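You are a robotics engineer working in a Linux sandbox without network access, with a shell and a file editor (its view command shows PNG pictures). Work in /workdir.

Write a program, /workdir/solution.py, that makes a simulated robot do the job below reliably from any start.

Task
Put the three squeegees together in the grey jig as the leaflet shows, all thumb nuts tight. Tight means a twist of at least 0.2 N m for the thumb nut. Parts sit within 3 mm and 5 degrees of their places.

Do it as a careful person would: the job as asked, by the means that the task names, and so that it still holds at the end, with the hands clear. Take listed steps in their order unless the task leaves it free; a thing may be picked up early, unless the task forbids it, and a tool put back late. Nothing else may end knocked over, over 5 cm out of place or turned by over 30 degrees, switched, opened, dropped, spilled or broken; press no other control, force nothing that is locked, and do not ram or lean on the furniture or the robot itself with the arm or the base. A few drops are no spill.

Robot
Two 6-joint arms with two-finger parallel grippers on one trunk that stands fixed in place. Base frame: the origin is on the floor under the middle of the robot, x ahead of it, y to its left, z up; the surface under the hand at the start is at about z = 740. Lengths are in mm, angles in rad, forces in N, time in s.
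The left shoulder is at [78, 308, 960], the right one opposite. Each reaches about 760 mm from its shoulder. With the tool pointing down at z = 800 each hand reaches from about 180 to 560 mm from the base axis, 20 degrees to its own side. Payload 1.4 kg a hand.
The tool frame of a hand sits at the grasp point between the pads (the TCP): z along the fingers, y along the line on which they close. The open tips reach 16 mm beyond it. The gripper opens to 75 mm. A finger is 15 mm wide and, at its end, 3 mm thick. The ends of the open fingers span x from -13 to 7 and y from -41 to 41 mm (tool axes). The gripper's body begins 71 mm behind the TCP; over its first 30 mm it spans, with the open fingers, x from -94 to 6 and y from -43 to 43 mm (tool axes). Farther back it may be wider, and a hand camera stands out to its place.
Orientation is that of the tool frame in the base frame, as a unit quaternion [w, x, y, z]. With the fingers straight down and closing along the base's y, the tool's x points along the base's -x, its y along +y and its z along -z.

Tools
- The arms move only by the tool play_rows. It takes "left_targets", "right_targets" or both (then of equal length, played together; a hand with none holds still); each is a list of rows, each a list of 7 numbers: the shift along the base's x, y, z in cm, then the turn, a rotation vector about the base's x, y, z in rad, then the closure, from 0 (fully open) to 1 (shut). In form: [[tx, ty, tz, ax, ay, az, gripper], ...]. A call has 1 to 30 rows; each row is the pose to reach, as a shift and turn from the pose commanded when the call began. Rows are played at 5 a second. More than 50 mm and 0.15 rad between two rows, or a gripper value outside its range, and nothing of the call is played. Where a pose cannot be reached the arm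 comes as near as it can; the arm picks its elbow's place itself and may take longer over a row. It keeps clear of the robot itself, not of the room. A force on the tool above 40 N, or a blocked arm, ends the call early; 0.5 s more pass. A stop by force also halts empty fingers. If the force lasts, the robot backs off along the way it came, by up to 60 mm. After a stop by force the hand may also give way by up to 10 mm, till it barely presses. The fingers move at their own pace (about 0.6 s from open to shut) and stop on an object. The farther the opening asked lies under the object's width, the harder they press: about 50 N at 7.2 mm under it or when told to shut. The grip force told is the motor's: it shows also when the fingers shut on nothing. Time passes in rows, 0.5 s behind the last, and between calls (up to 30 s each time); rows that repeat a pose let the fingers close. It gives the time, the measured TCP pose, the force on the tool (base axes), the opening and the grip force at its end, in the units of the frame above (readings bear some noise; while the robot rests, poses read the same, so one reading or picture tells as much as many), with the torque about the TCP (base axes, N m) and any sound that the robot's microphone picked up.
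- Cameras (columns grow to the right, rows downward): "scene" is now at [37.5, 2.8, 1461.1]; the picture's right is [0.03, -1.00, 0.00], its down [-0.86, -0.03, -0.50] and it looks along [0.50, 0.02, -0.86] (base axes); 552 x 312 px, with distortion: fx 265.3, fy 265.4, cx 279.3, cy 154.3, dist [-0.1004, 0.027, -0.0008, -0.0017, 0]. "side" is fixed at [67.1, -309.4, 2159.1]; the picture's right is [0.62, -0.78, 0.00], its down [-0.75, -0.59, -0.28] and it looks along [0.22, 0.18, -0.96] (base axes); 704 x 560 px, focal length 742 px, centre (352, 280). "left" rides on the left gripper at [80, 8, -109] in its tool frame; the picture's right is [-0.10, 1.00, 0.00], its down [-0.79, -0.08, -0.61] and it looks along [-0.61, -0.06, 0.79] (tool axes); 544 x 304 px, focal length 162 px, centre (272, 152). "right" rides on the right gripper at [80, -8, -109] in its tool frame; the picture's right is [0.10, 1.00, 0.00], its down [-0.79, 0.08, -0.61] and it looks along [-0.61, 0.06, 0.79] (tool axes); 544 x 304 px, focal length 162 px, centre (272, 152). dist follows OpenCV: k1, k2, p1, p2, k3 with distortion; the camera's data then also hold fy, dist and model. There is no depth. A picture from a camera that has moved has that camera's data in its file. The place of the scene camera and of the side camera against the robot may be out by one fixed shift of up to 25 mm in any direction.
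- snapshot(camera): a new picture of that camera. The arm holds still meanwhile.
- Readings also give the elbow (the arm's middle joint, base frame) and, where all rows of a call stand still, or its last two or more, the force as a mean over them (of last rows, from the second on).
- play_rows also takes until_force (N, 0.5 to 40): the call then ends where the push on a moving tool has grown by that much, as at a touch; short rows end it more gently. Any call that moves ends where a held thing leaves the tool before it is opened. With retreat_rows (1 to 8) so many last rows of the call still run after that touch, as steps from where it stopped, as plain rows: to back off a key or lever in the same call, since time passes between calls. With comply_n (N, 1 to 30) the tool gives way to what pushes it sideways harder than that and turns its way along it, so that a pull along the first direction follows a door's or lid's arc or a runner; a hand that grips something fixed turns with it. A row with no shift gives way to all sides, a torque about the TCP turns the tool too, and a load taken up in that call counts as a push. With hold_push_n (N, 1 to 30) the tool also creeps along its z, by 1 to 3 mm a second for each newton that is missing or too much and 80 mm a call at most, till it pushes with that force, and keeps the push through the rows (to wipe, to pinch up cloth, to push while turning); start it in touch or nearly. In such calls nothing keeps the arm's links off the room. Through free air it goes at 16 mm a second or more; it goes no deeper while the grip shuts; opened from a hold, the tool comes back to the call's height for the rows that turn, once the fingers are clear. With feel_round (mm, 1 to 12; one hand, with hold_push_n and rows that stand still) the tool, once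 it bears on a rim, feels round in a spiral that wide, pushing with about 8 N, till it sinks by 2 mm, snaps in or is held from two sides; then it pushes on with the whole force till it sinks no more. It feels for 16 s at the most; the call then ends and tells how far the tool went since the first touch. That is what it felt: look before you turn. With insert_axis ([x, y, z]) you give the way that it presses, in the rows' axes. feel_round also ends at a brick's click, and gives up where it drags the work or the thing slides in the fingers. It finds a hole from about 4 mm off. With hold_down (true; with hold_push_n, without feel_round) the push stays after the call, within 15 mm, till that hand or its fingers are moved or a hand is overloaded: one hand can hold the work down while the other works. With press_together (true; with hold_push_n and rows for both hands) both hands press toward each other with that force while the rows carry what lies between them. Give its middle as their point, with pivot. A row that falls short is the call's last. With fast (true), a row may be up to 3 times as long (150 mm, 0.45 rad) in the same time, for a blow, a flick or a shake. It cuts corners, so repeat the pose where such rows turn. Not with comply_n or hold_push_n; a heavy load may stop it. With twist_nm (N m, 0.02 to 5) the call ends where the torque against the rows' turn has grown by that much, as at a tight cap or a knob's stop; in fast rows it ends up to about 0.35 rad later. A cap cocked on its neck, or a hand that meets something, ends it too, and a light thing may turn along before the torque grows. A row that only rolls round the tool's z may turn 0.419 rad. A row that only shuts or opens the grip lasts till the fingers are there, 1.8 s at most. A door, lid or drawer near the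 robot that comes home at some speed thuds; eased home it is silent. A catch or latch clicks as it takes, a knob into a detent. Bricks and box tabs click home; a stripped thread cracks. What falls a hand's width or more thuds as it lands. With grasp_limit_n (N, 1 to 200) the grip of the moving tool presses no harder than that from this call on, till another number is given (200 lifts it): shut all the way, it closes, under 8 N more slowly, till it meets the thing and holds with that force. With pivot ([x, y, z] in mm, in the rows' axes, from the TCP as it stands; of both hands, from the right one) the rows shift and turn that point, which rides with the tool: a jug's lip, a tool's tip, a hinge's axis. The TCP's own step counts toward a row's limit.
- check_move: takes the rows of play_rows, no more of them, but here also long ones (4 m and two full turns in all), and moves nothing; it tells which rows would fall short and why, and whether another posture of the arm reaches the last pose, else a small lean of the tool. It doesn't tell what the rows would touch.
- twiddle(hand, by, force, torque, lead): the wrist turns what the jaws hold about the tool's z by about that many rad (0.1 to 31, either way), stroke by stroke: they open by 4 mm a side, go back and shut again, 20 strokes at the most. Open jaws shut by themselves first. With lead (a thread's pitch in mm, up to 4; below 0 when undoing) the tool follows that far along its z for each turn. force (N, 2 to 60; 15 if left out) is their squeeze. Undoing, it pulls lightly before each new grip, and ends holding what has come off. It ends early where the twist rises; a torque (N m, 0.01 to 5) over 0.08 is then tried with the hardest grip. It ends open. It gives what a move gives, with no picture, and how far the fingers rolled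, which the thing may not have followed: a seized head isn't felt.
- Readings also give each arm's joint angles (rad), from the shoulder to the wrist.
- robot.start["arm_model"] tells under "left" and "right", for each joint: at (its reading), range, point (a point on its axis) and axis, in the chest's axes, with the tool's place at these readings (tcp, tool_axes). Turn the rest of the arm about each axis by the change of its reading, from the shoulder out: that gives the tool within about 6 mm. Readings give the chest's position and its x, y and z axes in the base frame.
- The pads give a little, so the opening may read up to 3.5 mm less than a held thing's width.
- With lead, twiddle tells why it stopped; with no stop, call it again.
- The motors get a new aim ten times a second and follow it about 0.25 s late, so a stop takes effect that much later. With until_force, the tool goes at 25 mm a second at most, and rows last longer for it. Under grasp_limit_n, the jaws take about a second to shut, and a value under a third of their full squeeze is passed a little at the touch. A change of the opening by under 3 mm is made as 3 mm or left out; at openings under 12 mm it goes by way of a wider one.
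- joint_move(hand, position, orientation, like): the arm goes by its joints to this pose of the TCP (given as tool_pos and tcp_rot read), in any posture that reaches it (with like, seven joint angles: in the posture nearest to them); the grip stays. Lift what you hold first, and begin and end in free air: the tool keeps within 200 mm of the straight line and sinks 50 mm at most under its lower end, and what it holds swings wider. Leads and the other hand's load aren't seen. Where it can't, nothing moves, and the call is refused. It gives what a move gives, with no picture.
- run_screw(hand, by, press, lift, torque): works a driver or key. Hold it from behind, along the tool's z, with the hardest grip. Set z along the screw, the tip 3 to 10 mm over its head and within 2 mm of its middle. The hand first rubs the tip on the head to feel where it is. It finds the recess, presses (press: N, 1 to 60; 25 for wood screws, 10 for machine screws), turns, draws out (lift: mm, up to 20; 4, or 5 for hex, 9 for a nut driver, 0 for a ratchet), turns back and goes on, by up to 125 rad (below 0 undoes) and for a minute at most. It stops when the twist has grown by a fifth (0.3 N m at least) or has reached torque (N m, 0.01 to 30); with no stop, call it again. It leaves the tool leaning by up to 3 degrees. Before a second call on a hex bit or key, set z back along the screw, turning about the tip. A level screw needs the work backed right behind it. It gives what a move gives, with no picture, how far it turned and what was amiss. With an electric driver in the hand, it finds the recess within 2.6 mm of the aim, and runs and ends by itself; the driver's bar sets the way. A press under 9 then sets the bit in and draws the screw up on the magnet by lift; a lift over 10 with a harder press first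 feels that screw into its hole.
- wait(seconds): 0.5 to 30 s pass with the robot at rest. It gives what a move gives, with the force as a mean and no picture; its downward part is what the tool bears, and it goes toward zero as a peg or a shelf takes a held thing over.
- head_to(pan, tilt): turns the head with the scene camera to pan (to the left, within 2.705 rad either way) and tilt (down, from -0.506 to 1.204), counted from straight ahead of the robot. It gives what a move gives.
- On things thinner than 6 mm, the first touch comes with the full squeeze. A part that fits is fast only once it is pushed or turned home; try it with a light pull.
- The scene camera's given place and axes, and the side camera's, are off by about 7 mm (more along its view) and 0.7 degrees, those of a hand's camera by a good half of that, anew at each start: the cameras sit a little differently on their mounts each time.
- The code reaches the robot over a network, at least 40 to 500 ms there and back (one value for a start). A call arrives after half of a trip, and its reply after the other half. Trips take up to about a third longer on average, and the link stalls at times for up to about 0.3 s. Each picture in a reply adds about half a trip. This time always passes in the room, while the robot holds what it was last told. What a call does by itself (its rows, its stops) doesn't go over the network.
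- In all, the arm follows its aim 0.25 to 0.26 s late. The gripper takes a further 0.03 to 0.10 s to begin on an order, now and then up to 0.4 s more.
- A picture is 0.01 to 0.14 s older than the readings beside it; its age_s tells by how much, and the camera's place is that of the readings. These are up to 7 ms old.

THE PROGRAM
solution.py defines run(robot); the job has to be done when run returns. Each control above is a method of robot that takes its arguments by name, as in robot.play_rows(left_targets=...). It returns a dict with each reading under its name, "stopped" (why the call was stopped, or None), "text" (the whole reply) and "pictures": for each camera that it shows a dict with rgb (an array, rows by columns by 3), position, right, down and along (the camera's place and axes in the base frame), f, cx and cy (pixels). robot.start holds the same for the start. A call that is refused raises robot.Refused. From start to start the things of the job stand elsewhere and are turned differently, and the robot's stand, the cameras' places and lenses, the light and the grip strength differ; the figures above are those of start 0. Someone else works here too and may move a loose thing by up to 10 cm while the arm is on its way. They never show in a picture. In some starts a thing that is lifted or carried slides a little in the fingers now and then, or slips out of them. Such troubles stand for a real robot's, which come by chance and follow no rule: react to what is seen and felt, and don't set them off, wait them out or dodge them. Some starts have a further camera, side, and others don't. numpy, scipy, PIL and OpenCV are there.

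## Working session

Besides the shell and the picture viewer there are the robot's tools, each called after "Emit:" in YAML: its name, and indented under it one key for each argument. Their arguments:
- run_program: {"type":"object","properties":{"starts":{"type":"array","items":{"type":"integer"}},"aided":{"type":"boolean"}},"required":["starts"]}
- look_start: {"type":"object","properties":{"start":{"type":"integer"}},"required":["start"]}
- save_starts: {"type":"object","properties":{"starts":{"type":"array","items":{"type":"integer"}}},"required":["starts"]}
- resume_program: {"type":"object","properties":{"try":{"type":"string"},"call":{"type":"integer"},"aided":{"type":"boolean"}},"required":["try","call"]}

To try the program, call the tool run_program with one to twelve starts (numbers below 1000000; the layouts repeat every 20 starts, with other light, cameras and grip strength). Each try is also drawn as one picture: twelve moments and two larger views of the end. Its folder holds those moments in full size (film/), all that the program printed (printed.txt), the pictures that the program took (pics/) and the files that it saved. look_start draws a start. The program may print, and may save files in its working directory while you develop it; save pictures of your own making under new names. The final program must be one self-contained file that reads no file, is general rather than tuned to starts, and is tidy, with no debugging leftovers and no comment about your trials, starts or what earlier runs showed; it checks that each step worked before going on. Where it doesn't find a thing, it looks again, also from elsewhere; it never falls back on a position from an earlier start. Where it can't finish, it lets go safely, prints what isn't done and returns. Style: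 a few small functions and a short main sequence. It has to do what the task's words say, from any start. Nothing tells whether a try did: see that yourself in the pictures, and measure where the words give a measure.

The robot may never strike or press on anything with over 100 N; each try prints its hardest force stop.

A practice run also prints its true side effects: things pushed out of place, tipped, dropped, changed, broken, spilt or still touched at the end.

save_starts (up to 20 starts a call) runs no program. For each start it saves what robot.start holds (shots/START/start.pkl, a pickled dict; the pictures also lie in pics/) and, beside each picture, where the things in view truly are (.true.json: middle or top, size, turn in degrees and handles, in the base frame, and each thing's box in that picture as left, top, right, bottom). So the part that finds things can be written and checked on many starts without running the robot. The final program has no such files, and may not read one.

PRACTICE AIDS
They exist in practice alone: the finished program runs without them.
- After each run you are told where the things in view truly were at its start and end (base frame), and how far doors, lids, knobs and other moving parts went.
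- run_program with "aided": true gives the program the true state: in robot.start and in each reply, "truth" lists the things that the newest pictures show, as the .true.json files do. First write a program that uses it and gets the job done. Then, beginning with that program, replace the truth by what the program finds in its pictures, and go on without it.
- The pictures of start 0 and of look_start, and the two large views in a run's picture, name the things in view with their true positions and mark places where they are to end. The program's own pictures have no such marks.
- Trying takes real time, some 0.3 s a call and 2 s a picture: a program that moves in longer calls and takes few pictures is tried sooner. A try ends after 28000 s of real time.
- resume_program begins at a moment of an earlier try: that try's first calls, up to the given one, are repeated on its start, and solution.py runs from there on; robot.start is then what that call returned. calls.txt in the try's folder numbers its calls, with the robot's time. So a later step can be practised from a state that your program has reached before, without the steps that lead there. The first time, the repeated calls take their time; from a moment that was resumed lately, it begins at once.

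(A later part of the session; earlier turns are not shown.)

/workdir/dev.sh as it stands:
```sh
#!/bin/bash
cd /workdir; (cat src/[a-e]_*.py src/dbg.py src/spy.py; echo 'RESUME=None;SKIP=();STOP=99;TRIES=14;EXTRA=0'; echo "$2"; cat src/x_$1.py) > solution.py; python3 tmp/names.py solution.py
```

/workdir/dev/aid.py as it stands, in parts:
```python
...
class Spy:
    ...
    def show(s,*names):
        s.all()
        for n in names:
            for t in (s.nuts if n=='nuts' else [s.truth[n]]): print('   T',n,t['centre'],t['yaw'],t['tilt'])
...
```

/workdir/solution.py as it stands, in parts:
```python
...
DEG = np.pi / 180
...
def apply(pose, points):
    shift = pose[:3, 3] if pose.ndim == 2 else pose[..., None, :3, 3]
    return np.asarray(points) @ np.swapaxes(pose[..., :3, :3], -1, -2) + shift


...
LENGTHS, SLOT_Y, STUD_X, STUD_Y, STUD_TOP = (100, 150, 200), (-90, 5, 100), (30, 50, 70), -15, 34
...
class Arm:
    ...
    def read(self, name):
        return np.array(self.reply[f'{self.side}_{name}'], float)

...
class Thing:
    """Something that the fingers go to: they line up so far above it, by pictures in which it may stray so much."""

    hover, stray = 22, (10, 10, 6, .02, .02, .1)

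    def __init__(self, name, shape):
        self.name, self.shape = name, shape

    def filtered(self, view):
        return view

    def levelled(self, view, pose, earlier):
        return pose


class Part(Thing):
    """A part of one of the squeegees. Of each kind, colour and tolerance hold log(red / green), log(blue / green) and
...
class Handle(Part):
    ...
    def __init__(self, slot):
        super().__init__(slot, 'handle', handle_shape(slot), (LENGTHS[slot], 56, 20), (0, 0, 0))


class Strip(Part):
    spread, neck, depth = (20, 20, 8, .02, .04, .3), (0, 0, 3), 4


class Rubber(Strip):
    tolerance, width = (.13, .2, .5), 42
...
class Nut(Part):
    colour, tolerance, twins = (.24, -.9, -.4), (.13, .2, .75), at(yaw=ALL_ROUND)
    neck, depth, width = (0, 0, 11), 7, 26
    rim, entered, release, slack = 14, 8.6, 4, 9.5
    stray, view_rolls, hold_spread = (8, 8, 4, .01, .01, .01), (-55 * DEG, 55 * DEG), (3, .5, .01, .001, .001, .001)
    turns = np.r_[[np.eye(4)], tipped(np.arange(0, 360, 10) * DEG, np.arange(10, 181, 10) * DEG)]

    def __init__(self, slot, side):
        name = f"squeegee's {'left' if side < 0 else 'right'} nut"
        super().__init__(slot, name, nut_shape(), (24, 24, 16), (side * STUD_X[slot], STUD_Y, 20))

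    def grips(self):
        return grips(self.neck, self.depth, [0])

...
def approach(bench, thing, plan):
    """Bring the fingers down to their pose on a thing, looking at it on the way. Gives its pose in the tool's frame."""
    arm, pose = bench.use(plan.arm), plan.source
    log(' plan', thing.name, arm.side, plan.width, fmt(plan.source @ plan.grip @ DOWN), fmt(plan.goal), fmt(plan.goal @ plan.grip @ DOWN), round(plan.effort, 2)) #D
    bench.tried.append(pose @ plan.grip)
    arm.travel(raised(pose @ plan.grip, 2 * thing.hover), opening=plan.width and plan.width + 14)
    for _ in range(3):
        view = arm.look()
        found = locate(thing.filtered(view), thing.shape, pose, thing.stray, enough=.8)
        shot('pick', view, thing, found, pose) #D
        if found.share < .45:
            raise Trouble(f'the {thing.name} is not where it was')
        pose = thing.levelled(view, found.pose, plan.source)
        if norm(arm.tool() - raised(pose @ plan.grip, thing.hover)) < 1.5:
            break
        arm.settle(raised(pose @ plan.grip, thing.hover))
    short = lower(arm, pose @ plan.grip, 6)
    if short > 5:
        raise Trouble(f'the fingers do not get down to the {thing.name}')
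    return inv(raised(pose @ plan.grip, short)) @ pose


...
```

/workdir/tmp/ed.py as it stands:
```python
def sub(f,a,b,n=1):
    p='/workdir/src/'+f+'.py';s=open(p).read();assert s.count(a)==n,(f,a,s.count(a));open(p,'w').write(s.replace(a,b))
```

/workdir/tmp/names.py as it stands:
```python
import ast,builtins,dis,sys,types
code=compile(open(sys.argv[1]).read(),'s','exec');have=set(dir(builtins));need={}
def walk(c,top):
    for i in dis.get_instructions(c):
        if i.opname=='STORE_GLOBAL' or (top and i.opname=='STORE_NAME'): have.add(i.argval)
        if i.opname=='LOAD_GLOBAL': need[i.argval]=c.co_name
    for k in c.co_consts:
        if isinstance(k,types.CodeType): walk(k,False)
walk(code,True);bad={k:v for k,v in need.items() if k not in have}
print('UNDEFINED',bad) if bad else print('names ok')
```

```bash
cd /workdir/tmp; cp -r ../src ../dev/src_046b; cat > e1.py <<'E'
from ed import sub
sub('c_parts','''(LENGTHS[slot], 56, 20), (0, 0, 0))
''','''(LENGTHS[slot], 56, 20), (0, 0, 0))

    def grips(self):
        """Only those at which the fingers' slanting edge stays clear of the studs."""
        options = super().grips()
        x, _, z = apply(inv(options), [(side * STUD_X[self.slot], STUD_Y, STUD_TOP) for side in (-1, 1)]).T
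        return options[((x > 0) | (x < .63 * z - 22.5)).all(0)]
''')
sub('c_parts','''    """Something that the fingers go to: they line up so far above it, by pictures in which it may stray so much."""

    hover, stray = 22, (10, 10, 6, .02, .02, .1)
''','''    """Something that the fingers go to. They line up so far above it, by pictures in which it may stray so much and
    such a share of its edges has to show."""

    hover, stray, least_share = 22, (10, 10, 6, .02, .02, .1), .45
''')
sub('c_parts','''    stray, view_rolls, hold_spread = (8, 8, 4, .01, .01, .01), (-55 * DEG, 55 * DEG), (3, .5, .01, .001, .001, .001)
''','''    stray, least_share, view_rolls = (8, 8, 4, .01, .01, .01), .35, (-55 * DEG, 55 * DEG)
    hold_spread = (3, .5, .01, .001, .001, .001)
''')
sub('e_steps','if found.share < .45:','if found.share < thing.least_share:')
E
python3 e1.py; cd ..; ./build.sh; python3 - <<'E'
exec(open('solution.py').read())
for s in range(3):
    h=Handle(s);g=h.grips();print(s,len(Part.grips(h)),len(g))
E
cat tmp/t_sim.py | head -40; cat tmp/rep.py; cat src/x_dev.py src/spy.py
```

```text
names ok
0 30 18
1 90 72
2 90 76
# offline walk through the decisions on all layouts
exec(open('/workdir/tmp/rv.py').read());exec(open('/workdir/tmp/lay.py').read())
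NAME={'short rubber':'blue','medium rubber':'green','long rubber':'orange','short bar':'short clamp','medium bar':'medium clamp','long bar':'long clamp'}
def truth(L,p):
    key=NAME.get(p.name,p.name.replace(' handle',' squeegee handle'));t=[t for t in L if t['name'].startswith(key)][0];P=tpose(t);P[2,3]=MAT if 'handle' in key else RAILS;return P
class R: start=pickle.load(open('/workdir/shots/0/start.pkl','rb'))
ST={}
def approach(bench,thing,plan): ST['plan']=plan
def drag(arm,way,lift=0): ST['pose']=rigid(way*(1-6/norm(way)))@ST['pose'];ST['what']='pull%d/l%d'%(norm(way),tilt_of(ST['plan'].source@ST['plan'].grip@DOWN)/DEG+.5)
def carry(bench,part,plan,deliver): ST['pose']=plan.goal;ST['what']='stop%d(%.1f)'%(plan.width,plan.effort)
def free_places(view,part,yaw): return at(*grid(ST['J'][0,3]+np.array([-110,-70,-30]),[ST['J'][1,3]+295]).T,MAT,yaw)
Arm.go=lambda *a,**k:None
for k in map(int,sys.argv[1:] or range(20)):
    b=Bench(R());b.overview=lambda:None;L=layout(k);J=ST['J']=tpose([t for t in L if 'jig' in t['name']][0]);t0=time.time()
    far=max((J@p.seat)[0,3] for p in PARTS if isinstance(p,Strip));b.jig=J;b.jig=at(-overreach(b,Bar(1)))@J;b.arms[0].wall=J[1,3]+570;out=[]
    for p in PARTS[:9]:
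        ST['pose']=truth(L,p);res=[]
        try:
          for _ in range(6):
            pl=plan_seating(b,p,ST['pose'])
            if pl: res.append('%.1f%s'%(pl.effort,pl.arm.side[0]));break
            rearrange(b,p,ST['pose']);res.append(ST['what'])
        except Trouble as e: res.append('FAIL '+str(e))
        if len(res)>1 or not pl or pl.effort>1.4: out.append(p.name[0]+p.name.split()[1][0]+':'+'>'.join(res))
        b.fitted.append(p)
    print(k,int(b.jig[0,3]),*out,'%.0fs'%(time.time()-t0))
# rep.py run : short report of each start of a run
import sys,glob,re
for d in sorted(glob.glob('/workdir/runs/'+sys.argv[1]+'*')):
    try: L=open(d+'/log.txt').read().splitlines()
    except Exception: print(d,'no log');continue
    out=[];cur='';ck=''
    for l in L:
        if l.startswith('CHECKPOINT'): ck=l.split()[1]
        if l.startswith('=='): cur=re.sub(r"squeegee's | t [\d.]+$",'',l[3:])
        if l.startswith('TROUBLE') and not any(w in l for w in('cannot be taken','come nearer','go back')): out.append('[%s %s] %s'%(ck,cur,l[8:]))
        if l.startswith(('STOP','TEXT')): out.append('[%s %s] %s'%(ck,cur,re.sub(r'[\d.]+','',l.replace('out of reach, approached as far as the arm can','')) [:75] if l[0]=='T' else l[:75]))
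    hops=sum(1 for l in L if l.startswith('  down'))-sum(1 for l in L if 'seated' in l and l.startswith('   ~'))
    print(d.split('/')[-1],'steps',sum(l.startswith('==') for l in L),'stopovers',sum(l.startswith(' stopover') for l in L),'pulls',sum(l.startswith(' pull') for l in L),'hops',sum(1 for a,b in zip(L,L[1:]) if a.startswith('  down') and 'hold' in b),'last:',cur)
    prev=None
    for o in out:
        if o!=prev: print('   ',o)
        prev=o
def checkpoint(b,k):
    pickle.dump(dict(start={q:v for q,v in START.items()},jig=b.jig,home=b.home,grey=b.grey,fitted=[PARTS.index(p) for p in b.fitted],k=k,
        walls=[a.wall for a in b.arms],arms=[(a.errors,a.grey,a.aim,a.closure) for a in b.arms]),open('state_%d.pkl'%b.robot.n,'wb'));log('CHECKPOINT',b.robot.n)
def run(robot):
    global START
    t0=time.time();k0=0
    if RESUME:
        st=pickle.load(open('/workdir/runs/%s/state_%d.pkl'%RESUME[:2],'rb'));spy=Spy(robot,RESUME[-1]);now=robot.start;START=spy.start=st['start'];b=Bench(spy)
        b.jig,b.home,b.grey,b.fitted,k0=st['jig'],st['home'],st['grey'],[PARTS[i] for i in st['fitted']],st['k']
        for a,s in zip(b.arms,st['arms']): a.errors,a.grey,a.aim,a.closure=s;a.reply=now;a.wall=st.get("walls",[st["home"][1,3]+570])[0]
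        for a in b.arms if len(RESUME)>2 else (): a.aim=a.angles();a.closure=1. if a.read('gripper_force')>5 else float(np.clip(1-a.read('grip_width')/75,0,1))
    else: b=Bench(Spy(robot));START=robot.start
    try:
        for k,(f,*a) in enumerate(all_steps(b)):
            if k<k0 or k in SKIP: continue
            if k>=2:
                b.robot.wait(seconds=.5);checkpoint(b,k)
            if k>=STOP: break
            if not persist(b,f,*a,tries=TRIES): print('NOT DONE',k);break
    except Trouble as e: print('NOT DONE',e)
    finally:
        pickle.dump(SHOTS,open('shots.pkl','wb'));print('real',round(time.time()-t0),'cpu',round(time.process_time()))
    persist(b,withdraw)
class Spy:
    def __init__(s,r,n=0): s.r=r;s.start=r.start;s.n=n;s.Refused=getattr(r,'Refused',KeyError)
    def __getattr__(s,k):
        def f(**kw):
            s.n+=1;rep=getattr(s.r,k)(**kw);s.last=rep
            if k=='snapshot': rep['pictures'][kw['camera']]['call']=s.n
            if rep.get('stopped') and not('until_force' in kw or 'twist_nm' in kw): log('STOP',s.n,rep['stopped'])
            for l in rep.get('text','').splitlines():
                if any(w in l for w in('sound','short','heard','microphone')): log('TEXT',s.n,l[:200])
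            return rep
        return f
LOG=open('log.txt','w');SHOTS=[];SPY=[None]
def log(*a): print(*a,file=LOG,flush=True)
def shot(tag,view,thing,found,guess):
    shape=getattr(thing,'shape',thing);name=getattr(thing,'name','')
    log('   ~%d'%view.data['call'],tag,name,round(found.share,2),d6(inv(guess)@found.pose),fmt(found.pose) if tag in('examine','pull') else '')
    pts,spots,_=view.outline(shape,found.pose)
    SHOTS.append(dict(tag=tag,name=name,call=view.data['call'],cam=view.pose,grey=view.grey,free=np.packbits(view.free>.5),guess=guess,pose=found.pose,share=found.share,spots=spots.astype(np.float32)))
```

```bash
cd /workdir; timeout 550 python3 tmp/t_sim.py; ./dev.sh dev
```

```text
0 375 lh:stop6(2.4)>1.5l lr:pull80/l25>0.3r 2s
1 375 lh:stop30(3.0)>0.3l lr:pull72/l15>0.8r 2s
2 375 lh:1.5l lr:1.5r 1s
3 375 lh:stop6(3.3)>0.4l lr:pull80/l25>1.5r lb:1.9r 2s
4 375 lh:stop6(2.8)>0.4l lr:pull80/l25>1.6r lb:2.0r 2s
5 355 lh:stop6(2.8)>0.1l sr:stop42(0.4)>2.5r mr:pull55/l15>0.9r lr:pull80/l25>0.4r 2s
6 375 lh:stop6(2.0)>0.8l lr:pull65/l15>0.3r 2s
7 375 mh:stop30(1.5)>0.2l lh:stop6(3.3)>0.8l lr:pull80/l25>0.4r 3s
8 375 lh:stop6(2.0)>1.5l lr:pull80/l15>0.3r 2s
9 375 1s
10 375 lh:stop6(2.8)>0.4l mr:pull71/l15>0.2r lr:pull80/l30>pull64/l15>0.7r 2s
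11 375 lh:pull80/l35>stop6(2.8)>0.2l mr:1.5r lr:pull80/l25>1.5r lb:1.9r 3s
12 375 lh:pull80/l25>0.5l lr:pull80/l20>1.5r lb:1.9r 2s
13 375 sh:stop30(0.2)>0.2l lh:stop6(2.5)>0.8l lr:pull80/l25>0.4r 2s
14 375 lh:stop6(2.8)>0.8l lr:pull80/l25>0.4r 2s
15 375 lh:stop6(2.4)>0.8l lr:pull80/l25>0.4r 2s
16 375 lh:stop6(2.8)>1.5l lr:pull80/l25>0.3r 2s
17 375 lh:stop6(3.3)>0.8l mr:pull62/l15>0.2r lr:pull80/l30>pull56/l10>0.4r 3s
18 375 lh:stop6(3.3)>1.8l lr:pull65/l15>0.3r 2s
19 375 lh:stop6(1.9)>1.5l lr:pull77/l15>0.3r 2s
names ok
```

Emit:
run_program:
  starts: [600,602,604,606,609,610,611,613,614,616,617,619]

```text
start 600: the program ran to its end; ended at 2389 s after 1236 calls; force stops 0; side effects: none; picture: runs/047_start600/film.png
truly, at the start (base frame, mm): squeegee jig middle [500.0, -50.0, 752.0], turned -90.0 degrees; long squeegee handle middle [624.0, 318.0, 766.0], turned -91.0 degrees; orange squeegee rubber middle [636.0, -367.0, 760.0], turned -89.0 degrees; long clamp bar middle [433.0, -370.0, 759.0], turned -89.0 degrees; medium squeegee handle middle [527.0, 240.0, 766.0], turned -88.0 degrees; green squeegee rubber middle [568.0, -368.0, 760.0], turned -89.0 degrees; medium clamp bar middle [383.0, -370.0, 759.0], turned -89.0 degrees; short squeegee handle middle [440.0, 237.0, 766.0], turned -88.0 degrees; blue squeegee rubber middle [500.0, -369.0, 760.0], turned -89.0 degrees; short clamp bar middle [333.0, -371.0, 759.0], turned -89.0 degrees; thumb nut middle [506.0, 383.0, 748.0], turned 176.0 degrees; thumb nut middle [445.0, 371.0, 752.0], turned 81.0 degrees; thumb nut middle [312.0, 343.0, 757.0], turned 95.0 degrees; thumb nut middle [540.0, 131.0, 757.0], turned -157.0 degrees; thumb nut middle [380.0, 276.0, 757.0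], turned 171.0 degrees; thumb nut middle [320.0, 298.0, 757.0], turned -5.0 degrees
truly, at the end (base frame, mm): squeegee jig middle [473.0, -56.0, 752.0], turned -91.0 degrees; long squeegee handle middle [573.0, -58.0, 773.0], turned -92.0 degrees; orange squeegee rubber middle [550.0, -58.0, 768.0], turned -92.0 degrees; long clamp bar middle [558.0, -58.0, 774.0], turned 88.0 degrees; medium squeegee handle middle [478.0, -56.0, 773.0], turned -92.0 degrees; green squeegee rubber middle [454.0, -55.0, 768.0], turned -92.0 degrees; medium clamp bar middle [462.0, -55.0, 774.0], turned 88.0 degrees; short squeegee handle middle [383.0, -54.0, 773.0], turned -92.0 degrees; blue squeegee rubber middle [359.0, -53.0, 768.0], turned -92.0 degrees; short clamp bar middle [367.0, -54.0, 774.0], turned 88.0 degrees; thumb nut middle [464.0, -6.0, 785.0], turned 92.0 degrees; thumb nut middle [556.0, -128.0, 785.0], turned -17.0 degrees; thumb nut middle [369.0, -24.0, 785.0], turned 5.0 degrees; thumb nut middle [560.0, 12.0, 785.0], turned 174.0 degrees; thumb nut middle [461.0, -106.0, 785.0], turned -158.0 degrees; thumb nut middle [367.0, -84.0, 785.0], turned -94.0 degrees
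real 4017 cpu 169

start 602: the program ran to its end; ended at 2649 s after 1151 calls; force stops 0; side effects: none; picture: runs/047_start602/film.png
truly, at the start (base frame, mm): squeegee jig middle [400.0, 100.0, 752.0], turned -90.0 degrees; long squeegee handle middle [579.0, 451.0, 766.0], turned 95.0 degrees; orange squeegee rubber middle [533.0, -181.0, 760.0], turned -90.0 degrees; long clamp bar middle [330.0, -183.0, 759.0], turned -90.0 degrees; medium squeegee handle middle [463.0, 424.0, 766.0], turned -98.0 degrees; green squeegee rubber middle [465.0, -182.0, 760.0], turned -90.0 degrees; medium clamp bar middle [280.0, -183.0, 759.0], turned -90.0 degrees; short squeegee handle middle [372.0, 432.0, 766.0], turned 97.0 degrees; blue squeegee rubber middle [397.0, -182.0, 760.0], turned -90.0 degrees; short clamp bar middle [230.0, -184.0, 759.0], turned -90.0 degrees; thumb nut middle [473.0, 288.0, 757.0], turned -94.0 degrees; thumb nut middle [232.0, 328.0, 757.0], turned 39.0 degrees; thumb nut middle [375.0, 348.0, 757.0], turned 149.0 degrees; thumb nut middle [363.0, 516.0, 757.0], turned -178.0 degrees; thumb nut middle [203.0, 273.0, 753.0], turned -84.0 degrees; thumb nut middle [301.0, 288.0, 757.0], turned -85.0 degrees
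truly, at the end (base frame, mm): squeegee jig middle [376.0, 95.0, 752.0], turned -91.0 degrees; long squeegee handle middle [476.0, 93.0, 773.0], turned -91.0 degrees; orange squeegee rubber middle [453.0, 93.0, 768.0], turned -91.0 degrees; long clamp bar middle [461.0, 93.0, 774.0], turned -92.0 degrees; medium squeegee handle middle [381.0, 94.0, 773.0], turned -92.0 degrees; green squeegee rubber middle [357.0, 95.0, 768.0], turned -92.0 degrees; medium clamp bar middle [366.0, 94.0, 774.0], turned -92.0 degrees; short squeegee handle middle [286.0, 96.0, 773.0], turned -92.0 degrees; blue squeegee rubber middle [263.0, 96.0, 768.0], turned -91.0 degrees; short clamp bar middle [272.0, 96.0, 774.0], turned -92.0 degrees; thumb nut middle [460.0, 23.0, 785.0], turned 137.0 degrees; thumb nut middle [272.0, 127.0, 785.0], turned -8.0 degrees; thumb nut middle [365.0, 45.0, 785.0], turned 102.0 degrees; thumb nut middle [270.0, 67.0, 785.0], turned 73.0 degrees; thumb nut middle [463.0, 163.0, 785.0], turned 71.0 degrees; thumb nut middle [368.0, 145.0, 785.0], turned -131.0 degrees
real 4296 cpu 171

start 604: the program ran to its end; ended at 2507 s after 1286 calls; force stops 0; side effects: none; picture: runs/047_start604/film.png
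truly, at the start (base frame, mm): squeegee jig middle [500.0, 100.0, 752.0], turned -90.0 degrees; long squeegee handle middle [635.0, 395.0, 766.0], turned -90.0 degrees; orange squeegee rubber middle [634.0, -226.0, 760.0], turned -88.0 degrees; long clamp bar middle [431.0, -233.0, 759.0], turned -88.0 degrees; medium squeegee handle middle [548.0, 395.0, 766.0], turned -90.0 degrees; green squeegee rubber middle [566.0, -228.0, 760.0], turned -88.0 degrees; medium clamp bar middle [381.0, -235.0, 759.0], turned -88.0 degrees; short squeegee handle middle [425.0, 374.0, 766.0], turned 95.0 degrees; blue squeegee rubber middle [498.0, -231.0, 760.0], turned -88.0 degrees; short clamp bar middle [331.0, -237.0, 759.0], turned -88.0 degrees; thumb nut middle [429.0, 504.0, 757.0], turned -34.0 degrees; thumb nut middle [556.0, 283.0, 757.0], turned 118.0 degrees; thumb nut middle [479.0, 530.0, 750.0], turned 40.0 degrees; thumb nut middle [416.0, 255.0, 753.0], turned -173.0 degrees; thumb nut middle [329.0, 274.0, 757.0], turned 90.0 degrees; thumb nut middle [377.0, 534.0, 753.0], turned -3.0 degrees
truly, at the end (base frame, mm): squeegee jig middle [474.0, 105.0, 752.0], turned -90.0 degrees; long squeegee handle middle [574.0, 105.0, 773.0], turned -90.0 degrees; orange squeegee rubber middle [550.0, 104.0, 768.0], turned -90.0 degrees; long clamp bar middle [559.0, 105.0, 774.0], turned -90.0 degrees; medium squeegee handle middle [479.0, 105.0, 773.0], turned -90.0 degrees; green squeegee rubber middle [455.0, 105.0, 768.0], turned -90.0 degrees; medium clamp bar middle [464.0, 104.0, 774.0], turned -90.0 degrees; short squeegee handle middle [384.0, 105.0, 773.0], turned -91.0 degrees; blue squeegee rubber middle [361.0, 105.0, 768.0], turned -91.0 degrees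; short clamp bar middle [369.0, 105.0, 774.0], turned -91.0 degrees; thumb nut middle [464.0, 155.0, 785.0], turned -100.0 degrees; thumb nut middle [559.0, 175.0, 785.0], turned 14.0 degrees; thumb nut middle [463.0, 55.0, 785.0], turned -65.0 degrees; thumb nut middle [558.0, 35.0, 785.0], turned -140.0 degrees; thumb nut middle [369.0, 135.0, 785.0], turned 46.0 degrees; thumb nut middle [369.0, 75.0, 785.0], turned -23.0 degrees
real 4215 cpu 192

start 606: the program ran to its end; ended at 2361 s after 1139 calls; force stops 0; side effects: none; picture: runs/047_start606/film.png
truly, at the start (base frame, mm): squeegee jig middle [450.0, 0.0, 752.0], turned -90.0 degrees; long squeegee handle middle [580.0, 327.0, 766.0], turned -85.0 degrees; orange squeegee rubber middle [586.0, -311.0, 760.0], turned -96.0 degrees; long clamp bar middle [384.0, -291.0, 759.0], turned -96.0 degrees; medium squeegee handle middle [493.0, 320.0, 766.0], turned -85.0 degrees; green squeegee rubber middle [518.0, -305.0, 760.0], turned -96.0 degrees; medium clamp bar middle [334.0, -287.0, 759.0], turned -96.0 degrees; short squeegee handle middle [407.0, 312.0, 766.0], turned -85.0 degrees; blue squeegee rubber middle [451.0, -298.0, 760.0], turned -96.0 degrees; short clamp bar middle [284.0, -282.0, 759.0], turned -96.0 degrees; thumb nut middle [348.0, 256.0, 757.0], turned 67.0 degrees; thumb nut middle [434.0, 432.0, 757.0], turned -122.0 degrees; thumb nut middle [272.0, 301.0, 757.0], turned -32.0 degrees; thumb nut middle [353.0, 429.0, 757.0], turned -59.0 degrees; thumb nut middle [387.0, 388.0, 757.0], turned 3.0 degrees; thumb nut middle [516.0, 182.0, 753.0], turned 4.0 degrees
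truly, at the end (base frame, mm): squeegee jig middle [420.0, 5.0, 752.0], turned -85.0 degrees; long squeegee handle middle [519.0, 14.0, 773.0], turned -85.0 degrees; orange squeegee rubber middle [496.0, 12.0, 768.0], turned -85.0 degrees; long clamp bar middle [505.0, 12.0, 774.0], turned -85.0 degrees; medium squeegee handle middle [425.0, 6.0, 773.0], turned -85.0 degrees; green squeegee rubber middle [401.0, 4.0, 768.0], turned -85.0 degrees; medium clamp bar middle [410.0, 4.0, 774.0], turned -85.0 degrees; short squeegee handle middle [330.0, -2.0, 773.0], turned -86.0 degrees; blue squeegee rubber middle [306.0, -4.0, 768.0], turned -86.0 degrees; short clamp bar middle [316.0, -3.0, 774.0], turned -86.0 degrees; thumb nut middle [406.0, 55.0, 785.0], turned 3.0 degrees; thumb nut middle [414.0, -45.0, 785.0], turned 115.0 degrees; thumb nut middle [313.0, 27.0, 785.0], turned -88.0 degrees; thumb nut middle [317.0, -33.0, 785.0], turned -136.0 degrees; thumb nut middle [498.0, 82.0, 785.0], turned -102.0 degrees; thumb nut middle [510.0, -57.0, 785.0], turned 33.0 degrees
real 4000 cpu 157

start 609: the program ran to its end; ended at 2567 s after 1177 calls; force stops 0; side effects: none; picture: runs/047_start609/film.png
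truly, at the start (base frame, mm): squeegee jig middle [400.0, 0.0, 752.0], turned -90.0 degrees; long squeegee handle middle [548.0, 328.0, 766.0], turned -87.0 degrees; orange squeegee rubber middle [544.0, -301.0, 760.0], turned -90.0 degrees; long clamp bar middle [341.0, -301.0, 759.0], turned -90.0 degrees; medium squeegee handle middle [448.0, 299.0, 766.0], turned -87.0 degrees; green squeegee rubber middle [476.0, -301.0, 760.0], turned -90.0 degrees; medium clamp bar middle [291.0, -301.0, 759.0], turned -90.0 degrees; short squeegee handle middle [361.0, 294.0, 766.0], turned -87.0 degrees; blue squeegee rubber middle [408.0, -301.0, 760.0], turned -90.0 degrees; short clamp bar middle [241.0, -301.0, 759.0], turned -90.0 degrees; thumb nut middle [308.0, 209.0, 757.0], turned -73.0 degrees; thumb nut middle [209.0, 402.0, 751.0], turned -26.0 degrees; thumb nut middle [407.0, 432.0, 750.0], turned 36.0 degrees; thumb nut middle [389.0, 209.0, 757.0], turned -154.0 degrees; thumb nut middle [209.0, 330.0, 753.0], turned -86.0 degrees; thumb nut middle [221.0, 216.0, 752.0], turned -24.0 degrees
truly, at the end (base frame, mm): squeegee jig middle [377.0, -5.0, 752.0], turned -91.0 degrees; long squeegee handle middle [477.0, -7.0, 773.0], turned -92.0 degrees; orange squeegee rubber middle [454.0, -7.0, 768.0], turned -92.0 degrees; long clamp bar middle [463.0, -7.0, 774.0], turned 88.0 degrees; medium squeegee handle middle [382.0, -5.0, 773.0], turned -92.0 degrees; green squeegee rubber middle [358.0, -5.0, 768.0], turned -92.0 degrees; medium clamp bar middle [367.0, -5.0, 774.0], turned 88.0 degrees; short squeegee handle middle [287.0, -3.0, 773.0], turned -92.0 degrees; blue squeegee rubber middle [262.0, -3.0, 768.0], turned -92.0 degrees; short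 clamp bar middle [272.0, -3.0, 774.0], turned 88.0 degrees; thumb nut middle [368.0, 45.0, 785.0], turned -102.0 degrees; thumb nut middle [273.0, 27.0, 785.0], turned -34.0 degrees; thumb nut middle [365.0, -54.0, 785.0], turned -132.0 degrees; thumb nut middle [464.0, 63.0, 785.0], turned -140.0 degrees; thumb nut middle [271.0, -33.0, 785.0], turned 52.0 degrees; thumb nut middle [460.0, -77.0, 785.0], turned -10.0 degrees
real 4168 cpu 199

start 610: the program ran to its end; ended at 2658 s after 1313 calls; force stops 0; side effects: none; picture: runs/047_start610/film.png
truly, at the start (base frame, mm): squeegee jig middle [500.0, 50.0, 752.0], turned -90.0 degrees; long squeegee handle middle [634.0, 415.0, 766.0], turned -87.0 degrees; orange squeegee rubber middle [655.0, -234.0, 760.0], turned -90.0 degrees; long clamp bar middle [452.0, -232.0, 759.0], turned -90.0 degrees; medium squeegee handle middle [547.0, 410.0, 766.0], turned -87.0 degrees; green squeegee rubber middle [587.0, -233.0, 760.0], turned -90.0 degrees; medium clamp bar middle [402.0, -232.0, 759.0], turned -90.0 degrees; short squeegee handle middle [460.0, 405.0, 766.0], turned -87.0 degrees; blue squeegee rubber middle [519.0, -233.0, 760.0], turned -90.0 degrees; short clamp bar middle [352.0, -232.0, 759.0], turned -90.0 degrees; thumb nut middle [484.0, 225.0, 748.0], turned -67.0 degrees; thumb nut middle [458.0, 294.0, 757.0], turned -64.0 degrees; thumb nut middle [386.0, 340.0, 757.0], turned 44.0 degrees; thumb nut middle [322.0, 289.0, 752.0], turned 133.0 degrees; thumb nut middle [585.0, 305.0, 757.0], turned -86.0 degrees; thumb nut middle [331.0, 452.0, 757.0], turned -123.0 degrees
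truly, at the end (base frame, mm): squeegee jig middle [471.0, 50.0, 752.0], turned -94.0 degrees; long squeegee handle middle [571.0, 44.0, 773.0], turned -94.0 degrees; orange squeegee rubber middle [547.0, 45.0, 768.0], turned -94.0 degrees; long clamp bar middle [556.0, 44.0, 774.0], turned -94.0 degrees; medium squeegee handle middle [476.0, 50.0, 773.0], turned -94.0 degrees; green squeegee rubber middle [453.0, 51.0, 768.0], turned -94.0 degrees; medium clamp bar middle [461.0, 51.0, 774.0], turned -94.0 degrees; short squeegee handle middle [381.0, 55.0, 773.0], turned -94.0 degrees; blue squeegee rubber middle [358.0, 56.0, 768.0], turned -94.0 degrees; short clamp bar middle [367.0, 55.0, 774.0], turned -94.0 degrees; thumb nut middle [368.0, 86.0, 785.0], turned -140.0 degrees; thumb nut middle [458.0, 1.0, 785.0], turned -134.0 degrees; thumb nut middle [464.0, 101.0, 785.0], turned -7.0 degrees; thumb nut middle [560.0, 115.0, 785.0], turned 66.0 degrees; thumb nut middle [551.0, -25.0, 785.0], turned -130.0 degrees; thumb nut middle [364.0, 26.0, 785.0], turned 150.0 degrees
real 4359 cpu 159

start 611: the program ran to its end; ended at 2341 s after 1261 calls; force stops 0; side effects: none; picture: runs/047_start611/film.png
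truly, at the start (base frame, mm): squeegee jig middle [500.0, 100.0, 752.0], turned -90.0 degrees; long squeegee handle middle [671.0, 477.0, 766.0], turned 100.0 degrees; orange squeegee rubber middle [639.0, -196.0, 760.0], turned -90.0 degrees; long clamp bar middle [436.0, -195.0, 759.0], turned -90.0 degrees; medium squeegee handle middle [539.0, 405.0, 766.0], turned -92.0 degrees; green squeegee rubber middle [571.0, -196.0, 760.0], turned -90.0 degrees; medium clamp bar middle [386.0, -194.0, 759.0], turned -90.0 degrees; short squeegee handle middle [367.0, 392.0, 766.0], turned -106.0 degrees; blue squeegee rubber middle [503.0, -195.0, 760.0], turned -90.0 degrees; short clamp bar middle [336.0, -194.0, 759.0], turned -90.0 degrees; thumb nut middle [448.0, 260.0, 748.0], turned 17.0 degrees; thumb nut middle [371.0, 520.0, 757.0], turned 94.0 degrees; thumb nut middle [512.0, 267.0, 753.0], turned 177.0 degrees; thumb nut middle [438.0, 518.0, 757.0], turned -96.0 degrees; thumb nut middle [331.0, 289.0, 757.0], turned 62.0 degrees; thumb nut middle [607.0, 319.0, 757.0], turned -91.0 degrees
truly, at the end (base frame, mm): squeegee jig middle [475.0, 105.0, 752.0], turned -90.0 degrees; long squeegee handle middle [574.0, 105.0, 773.0], turned -90.0 degrees; orange squeegee rubber middle [551.0, 104.0, 768.0], turned -90.0 degrees; long clamp bar middle [560.0, 105.0, 774.0], turned -90.0 degrees; medium squeegee handle middle [479.0, 104.0, 773.0], turned -90.0 degrees; green squeegee rubber middle [456.0, 104.0, 768.0], turned -90.0 degrees; medium clamp bar middle [465.0, 104.0, 774.0], turned -90.0 degrees; short squeegee handle middle [385.0, 104.0, 773.0], turned -90.0 degrees; blue squeegee rubber middle [361.0, 103.0, 768.0], turned -89.0 degrees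; short clamp bar middle [370.0, 103.0, 774.0], turned -90.0 degrees; thumb nut middle [370.0, 134.0, 785.0], turned -30.0 degrees; thumb nut middle [464.0, 154.0, 785.0], turned 7.0 degrees; thumb nut middle [559.0, 175.0, 785.0], turned 19.0 degrees; thumb nut middle [465.0, 54.0, 785.0], turned -168.0 degrees; thumb nut middle [370.0, 74.0, 785.0], turned -2.0 degrees; thumb nut middle [560.0, 35.0, 785.0], turned -158.0 degrees
real 4060 cpu 157

start 613: the program ran to its end; ended at 2688 s after 1428 calls; force stops 0; side effects: none; picture: runs/047_start613/film.png
truly, at the start (base frame, mm): squeegee jig middle [500.0, 0.0, 752.0], turned -90.0 degrees; long squeegee handle middle [630.0, 311.0, 766.0], turned -86.0 degrees; orange squeegee rubber middle [637.0, -319.0, 760.0], turned -93.0 degrees; long clamp bar middle [434.0, -308.0, 759.0], turned -93.0 degrees; medium squeegee handle middle [543.0, 305.0, 766.0], turned -86.0 degrees; green squeegee rubber middle [569.0, -315.0, 760.0], turned -93.0 degrees; medium clamp bar middle [384.0, -306.0, 759.0], turned -93.0 degrees; short squeegee handle middle [445.0, 335.0, 766.0], turned 171.0 degrees; blue squeegee rubber middle [501.0, -312.0, 760.0], turned -93.0 degrees; short clamp bar middle [334.0, -303.0, 759.0], turned -93.0 degrees; thumb nut middle [447.0, 444.0, 753.0], turned 4.0 degrees; thumb nut middle [454.0, 263.0, 757.0], turned -2.0 degrees; thumb nut middle [378.0, 401.0, 757.0], turned 109.0 degrees; thumb nut middle [434.0, 206.0, 757.0], turned -89.0 degrees; thumb nut middle [558.0, 187.0, 757.0], turned -62.0 degrees; thumb nut middle [360.0, 183.0, 757.0], turned 103.0 degrees
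truly, at the end (base frame, mm): squeegee jig middle [470.0, -5.0, 752.0], turned -91.0 degrees; long squeegee handle middle [569.0, -7.0, 773.0], turned -91.0 degrees; orange squeegee rubber middle [546.0, -7.0, 768.0], turned -91.0 degrees; long clamp bar middle [555.0, -6.0, 774.0], turned -91.0 degrees; medium squeegee handle middle [474.0, -5.0, 773.0], turned -91.0 degrees; green squeegee rubber middle [451.0, -4.0, 768.0], turned -91.0 degrees; medium clamp bar middle [460.0, -4.0, 774.0], turned -91.0 degrees; short squeegee handle middle [379.0, -3.0, 773.0], turned -92.0 degrees; blue squeegee rubber middle [355.0, -3.0, 768.0], turned -92.0 degrees; short clamp bar middle [364.0, -3.0, 774.0], turned -92.0 degrees; thumb nut middle [553.0, -76.0, 785.0], turned -101.0 degrees; thumb nut middle [458.0, -54.0, 785.0], turned -116.0 degrees; thumb nut middle [364.0, -33.0, 785.0], turned 17.0 degrees; thumb nut middle [556.0, 64.0, 785.0], turned -117.0 degrees; thumb nut middle [365.0, 27.0, 785.0], turned -6.0 degrees; thumb nut middle [461.0, 46.0, 785.0], turned 54.0 degrees
real 4249 cpu 197

start 614: the program ran to its end; ended at 2696 s after 1354 calls; force stops 0; side effects: none; picture: runs/047_start614/film.png
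truly, at the start (base frame, mm): squeegee jig middle [500.0, 0.0, 752.0], turned -90.0 degrees; long squeegee handle middle [629.0, 294.0, 766.0], turned -90.0 degrees; orange squeegee rubber middle [641.0, -311.0, 760.0], turned -85.0 degrees; long clamp bar middle [438.0, -328.0, 759.0], turned -85.0 degrees; medium squeegee handle middle [542.0, 294.0, 766.0], turned -90.0 degrees; green squeegee rubber middle [573.0, -316.0, 760.0], turned -85.0 degrees; medium clamp bar middle [389.0, -332.0, 759.0], turned -85.0 degrees; short squeegee handle middle [455.0, 295.0, 766.0], turned -90.0 degrees; blue squeegee rubber middle [505.0, -322.0, 760.0], turned -85.0 degrees; short clamp bar middle [339.0, -337.0, 759.0], turned -85.0 degrees; thumb nut middle [306.0, 280.0, 753.0], turned 90.0 degrees; thumb nut middle [484.0, 184.0, 757.0], turned 116.0 degrees; thumb nut middle [528.0, 406.0, 757.0], turned -26.0 degrees; thumb nut middle [432.0, 412.0, 757.0], turned -46.0 degrees; thumb nut middle [398.0, 284.0, 757.0], turned -170.0 degrees; thumb nut middle [309.0, 212.0, 750.0], turned 0.0 degrees
truly, at the end (base frame, mm): squeegee jig middle [478.0, 6.0, 752.0], turned -88.0 degrees; long squeegee handle middle [577.0, 9.0, 773.0], turned -88.0 degrees; orange squeegee rubber middle [553.0, 8.0, 768.0], turned -88.0 degrees; long clamp bar middle [562.0, 9.0, 774.0], turned 92.0 degrees; medium squeegee handle middle [482.0, 6.0, 773.0], turned -88.0 degrees; green squeegee rubber middle [459.0, 5.0, 768.0], turned -89.0 degrees; medium clamp bar middle [468.0, 5.0, 774.0], turned 92.0 degrees; short squeegee handle middle [387.0, 3.0, 773.0], turned -89.0 degrees; blue squeegee rubber middle [364.0, 2.0, 768.0], turned -89.0 degrees; short clamp bar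 middle [373.0, 2.0, 774.0], turned 91.0 degrees; thumb nut middle [560.0, 79.0, 785.0], turned 10.0 degrees; thumb nut middle [469.0, -44.0, 785.0], turned 108.0 degrees; thumb nut middle [373.0, -28.0, 785.0], turned -47.0 degrees; thumb nut middle [564.0, -61.0, 785.0], turned -148.0 degrees; thumb nut middle [466.0, 56.0, 785.0], turned 148.0 degrees; thumb nut middle [372.0, 32.0, 785.0], turned -35.0 degrees
real 4374 cpu 192

start 616: the program ran to its end; ended at 1318 s after 668 calls; force stops 0; side effects: none; picture: runs/047_start616/film.png
truly, at the start (base frame, mm): squeegee jig middle [500.0, -50.0, 752.0], turned -90.0 degrees; long squeegee handle middle [632.0, 258.0, 766.0], turned -90.0 degrees; orange squeegee rubber middle [638.0, -353.0, 760.0], turned -90.0 degrees; long clamp bar middle [435.0, -352.0, 759.0], turned -90.0 degrees; medium squeegee handle middle [548.0, 359.0, 766.0], turned 86.0 degrees; green squeegee rubber middle [570.0, -353.0, 760.0], turned -90.0 degrees; medium clamp bar middle [385.0, -352.0, 759.0], turned -90.0 degrees; short squeegee handle middle [458.0, 259.0, 766.0], turned -90.0 degrees; blue squeegee rubber middle [502.0, -352.0, 760.0], turned -90.0 degrees; short clamp bar middle [335.0, -351.0, 759.0], turned -90.0 degrees; thumb nut middle [439.0, 383.0, 757.0], turned 177.0 degrees; thumb nut middle [311.0, 335.0, 750.0], turned 136.0 degrees; thumb nut middle [414.0, 142.0, 757.0], turned 73.0 degrees; thumb nut middle [365.0, 289.0, 757.0], turned 125.0 degrees; thumb nut middle [491.0, 152.0, 757.0], turned 40.0 degrees; thumb nut middle [388.0, 236.0, 757.0], turned 172.0 degrees
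truly, at the end (base frame, mm): squeegee jig middle [366.0, -45.0, 751.0], turned -86.0 degrees; long squeegee handle middle [465.0, -38.0, 773.0], turned -86.0 degrees; orange squeegee rubber middle [638.0, -353.0, 760.0], turned -90.0 degrees; long clamp bar middle [435.0, -352.0, 759.0], turned -90.0 degrees; medium squeegee handle middle [370.0, -44.0, 772.0], turned -86.0 degrees; green squeegee rubber middle [347.0, -46.0, 767.0], turned -86.0 degrees; medium clamp bar middle [385.0, -352.0, 759.0], turned -90.0 degrees; short squeegee handle middle [276.0, -51.0, 771.0], turned -86.0 degrees; blue squeegee rubber middle [251.0, -52.0, 766.0], turned -86.0 degrees; short clamp bar middle [335.0, -351.0, 759.0], turned -90.0 degrees; thumb nut middle [439.0, 383.0, 757.0], turned 177.0 degrees; thumb nut middle [311.0, 335.0, 750.0], turned 136.0 degrees; thumb nut middle [414.0, 142.0, 757.0], turned 73.0 degrees; thumb nut middle [365.0, 289.0, 757.0], turned 125.0 degrees; thumb nut middle [491.0, 152.0, 757.0], turned 40.0 degrees; thumb nut middle [388.0, 236.0, 757.0], turned 172.0 degrees
Giving up: the long rubber is not to be found
NOT DONE 8
real 1269 cpu 197

start 617: the program ran to its end; ended at 1194 s after 691 calls; force stops 0; side effects: none; picture: runs/047_start617/film.png
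truly, at the start (base frame, mm): squeegee jig middle [500.0, 0.0, 752.0], turned -90.0 degrees; long squeegee handle middle [665.0, 333.0, 766.0], turned 127.0 degrees; orange squeegee rubber middle [651.0, -297.0, 760.0], turned -88.0 degrees; long clamp bar middle [448.0, -303.0, 759.0], turned -88.0 degrees; medium squeegee handle middle [536.0, 290.0, 766.0], turned -89.0 degrees; green squeegee rubber middle [583.0, -299.0, 760.0], turned -88.0 degrees; medium clamp bar middle [398.0, -305.0, 759.0], turned -88.0 degrees; short squeegee handle middle [449.0, 289.0, 766.0], turned -89.0 degrees; blue squeegee rubber middle [515.0, -301.0, 760.0], turned -88.0 degrees; short clamp bar middle [348.0, -307.0, 759.0], turned -88.0 degrees; thumb nut middle [382.0, 302.0, 757.0], turned 94.0 degrees; thumb nut middle [325.0, 260.0, 757.0], turned 50.0 degrees; thumb nut middle [365.0, 425.0, 753.0], turned 4.0 degrees; thumb nut middle [380.0, 212.0, 757.0], turned 171.0 degrees; thumb nut middle [476.0, 170.0, 757.0], turned -73.0 degrees; thumb nut middle [337.0, 163.0, 757.0], turned 86.0 degrees
truly, at the end (base frame, mm): squeegee jig middle [378.0, -7.0, 751.0], turned -93.0 degrees; long squeegee handle middle [477.0, -12.0, 773.0], turned -93.0 degrees; orange squeegee rubber middle [651.0, -297.0, 760.0], turned -88.0 degrees; long clamp bar middle [448.0, -303.0, 759.0], turned -88.0 degrees; medium squeegee handle middle [383.0, -7.0, 772.0], turned -93.0 degrees; green squeegee rubber middle [358.0, -7.0, 767.0], turned -93.0 degrees; medium clamp bar middle [398.0, -305.0, 759.0], turned -88.0 degrees; short squeegee handle middle [288.0, -3.0, 771.0], turned -93.0 degrees; blue squeegee rubber middle [265.0, -2.0, 766.0], turned -93.0 degrees; short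 clamp bar middle [348.0, -307.0, 759.0], turned -88.0 degrees; thumb nut middle [382.0, 302.0, 757.0], turned 94.0 degrees; thumb nut middle [325.0, 260.0, 757.0], turned 50.0 degrees; thumb nut middle [365.0, 425.0, 753.0], turned 4.0 degrees; thumb nut middle [380.0, 212.0, 757.0], turned 171.0 degrees; thumb nut middle [476.0, 170.0, 757.0], turned -73.0 degrees; thumb nut middle [337.0, 163.0, 757.0], turned 86.0 degrees
Giving up: the long rubber is not to be found
NOT DONE 8
real 1196 cpu 196

start 619: the program ran to its end; ended at 2431 s after 1194 calls; force stops 0; side effects: none; picture: runs/047_start619/film.png
truly, at the start (base frame, mm): squeegee jig middle [450.0, -50.0, 752.0], turned -90.0 degrees; long squeegee handle middle [578.0, 252.0, 766.0], turned -87.0 degrees; orange squeegee rubber middle [596.0, -339.0, 760.0], turned -87.0 degrees; long clamp bar middle [393.0, -350.0, 759.0], turned -87.0 degrees; medium squeegee handle middle [492.0, 248.0, 766.0], turned -87.0 degrees; green squeegee rubber middle [528.0, -343.0, 760.0], turned -87.0 degrees; medium clamp bar middle [343.0, -353.0, 759.0], turned -87.0 degrees; short squeegee handle middle [405.0, 244.0, 766.0], turned -87.0 degrees; blue squeegee rubber middle [460.0, -346.0, 760.0], turned -87.0 degrees; short clamp bar middle [293.0, -355.0, 759.0], turned -87.0 degrees; thumb nut middle [405.0, 384.0, 748.0], turned 94.0 degrees; thumb nut middle [473.0, 356.0, 757.0], turned -19.0 degrees; thumb nut middle [278.0, 127.0, 757.0], turned 11.0 degrees; thumb nut middle [417.0, 134.0, 757.0], turned 164.0 degrees; thumb nut middle [488.0, 143.0, 757.0], turned 14.0 degrees; thumb nut middle [247.0, 230.0, 753.0], turned 96.0 degrees
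truly, at the end (base frame, mm): squeegee jig middle [424.0, -53.0, 752.0], turned -90.0 degrees; long squeegee handle middle [524.0, -52.0, 773.0], turned -90.0 degrees; orange squeegee rubber middle [501.0, -52.0, 768.0], turned -90.0 degrees; long clamp bar middle [510.0, -52.0, 774.0], turned 90.0 degrees; medium squeegee handle middle [429.0, -53.0, 773.0], turned -90.0 degrees; green squeegee rubber middle [406.0, -52.0, 768.0], turned -90.0 degrees; medium clamp bar middle [415.0, -52.0, 774.0], turned 90.0 degrees; short squeegee handle middle [334.0, -54.0, 773.0], turned -90.0 degrees; blue squeegee rubber middle [310.0, -54.0, 768.0], turned -90.0 degrees; short clamp bar middle [319.0, -54.0, 774.0], turned 90.0 degrees; thumb nut middle [319.0, -84.0, 785.0], turned -16.0 degrees; thumb nut middle [414.0, -3.0, 785.0], turned -107.0 degrees; thumb nut middle [320.0, -24.0, 785.0], turned -16.0 degrees; thumb nut middle [414.0, -103.0, 785.0], turned 118.0 degrees; thumb nut middle [509.0, 18.0, 785.0], turned 25.0 degrees; thumb nut middle [509.0, -122.0, 785.0], turned 155.0 degrees
real 4129 cpu 178
```

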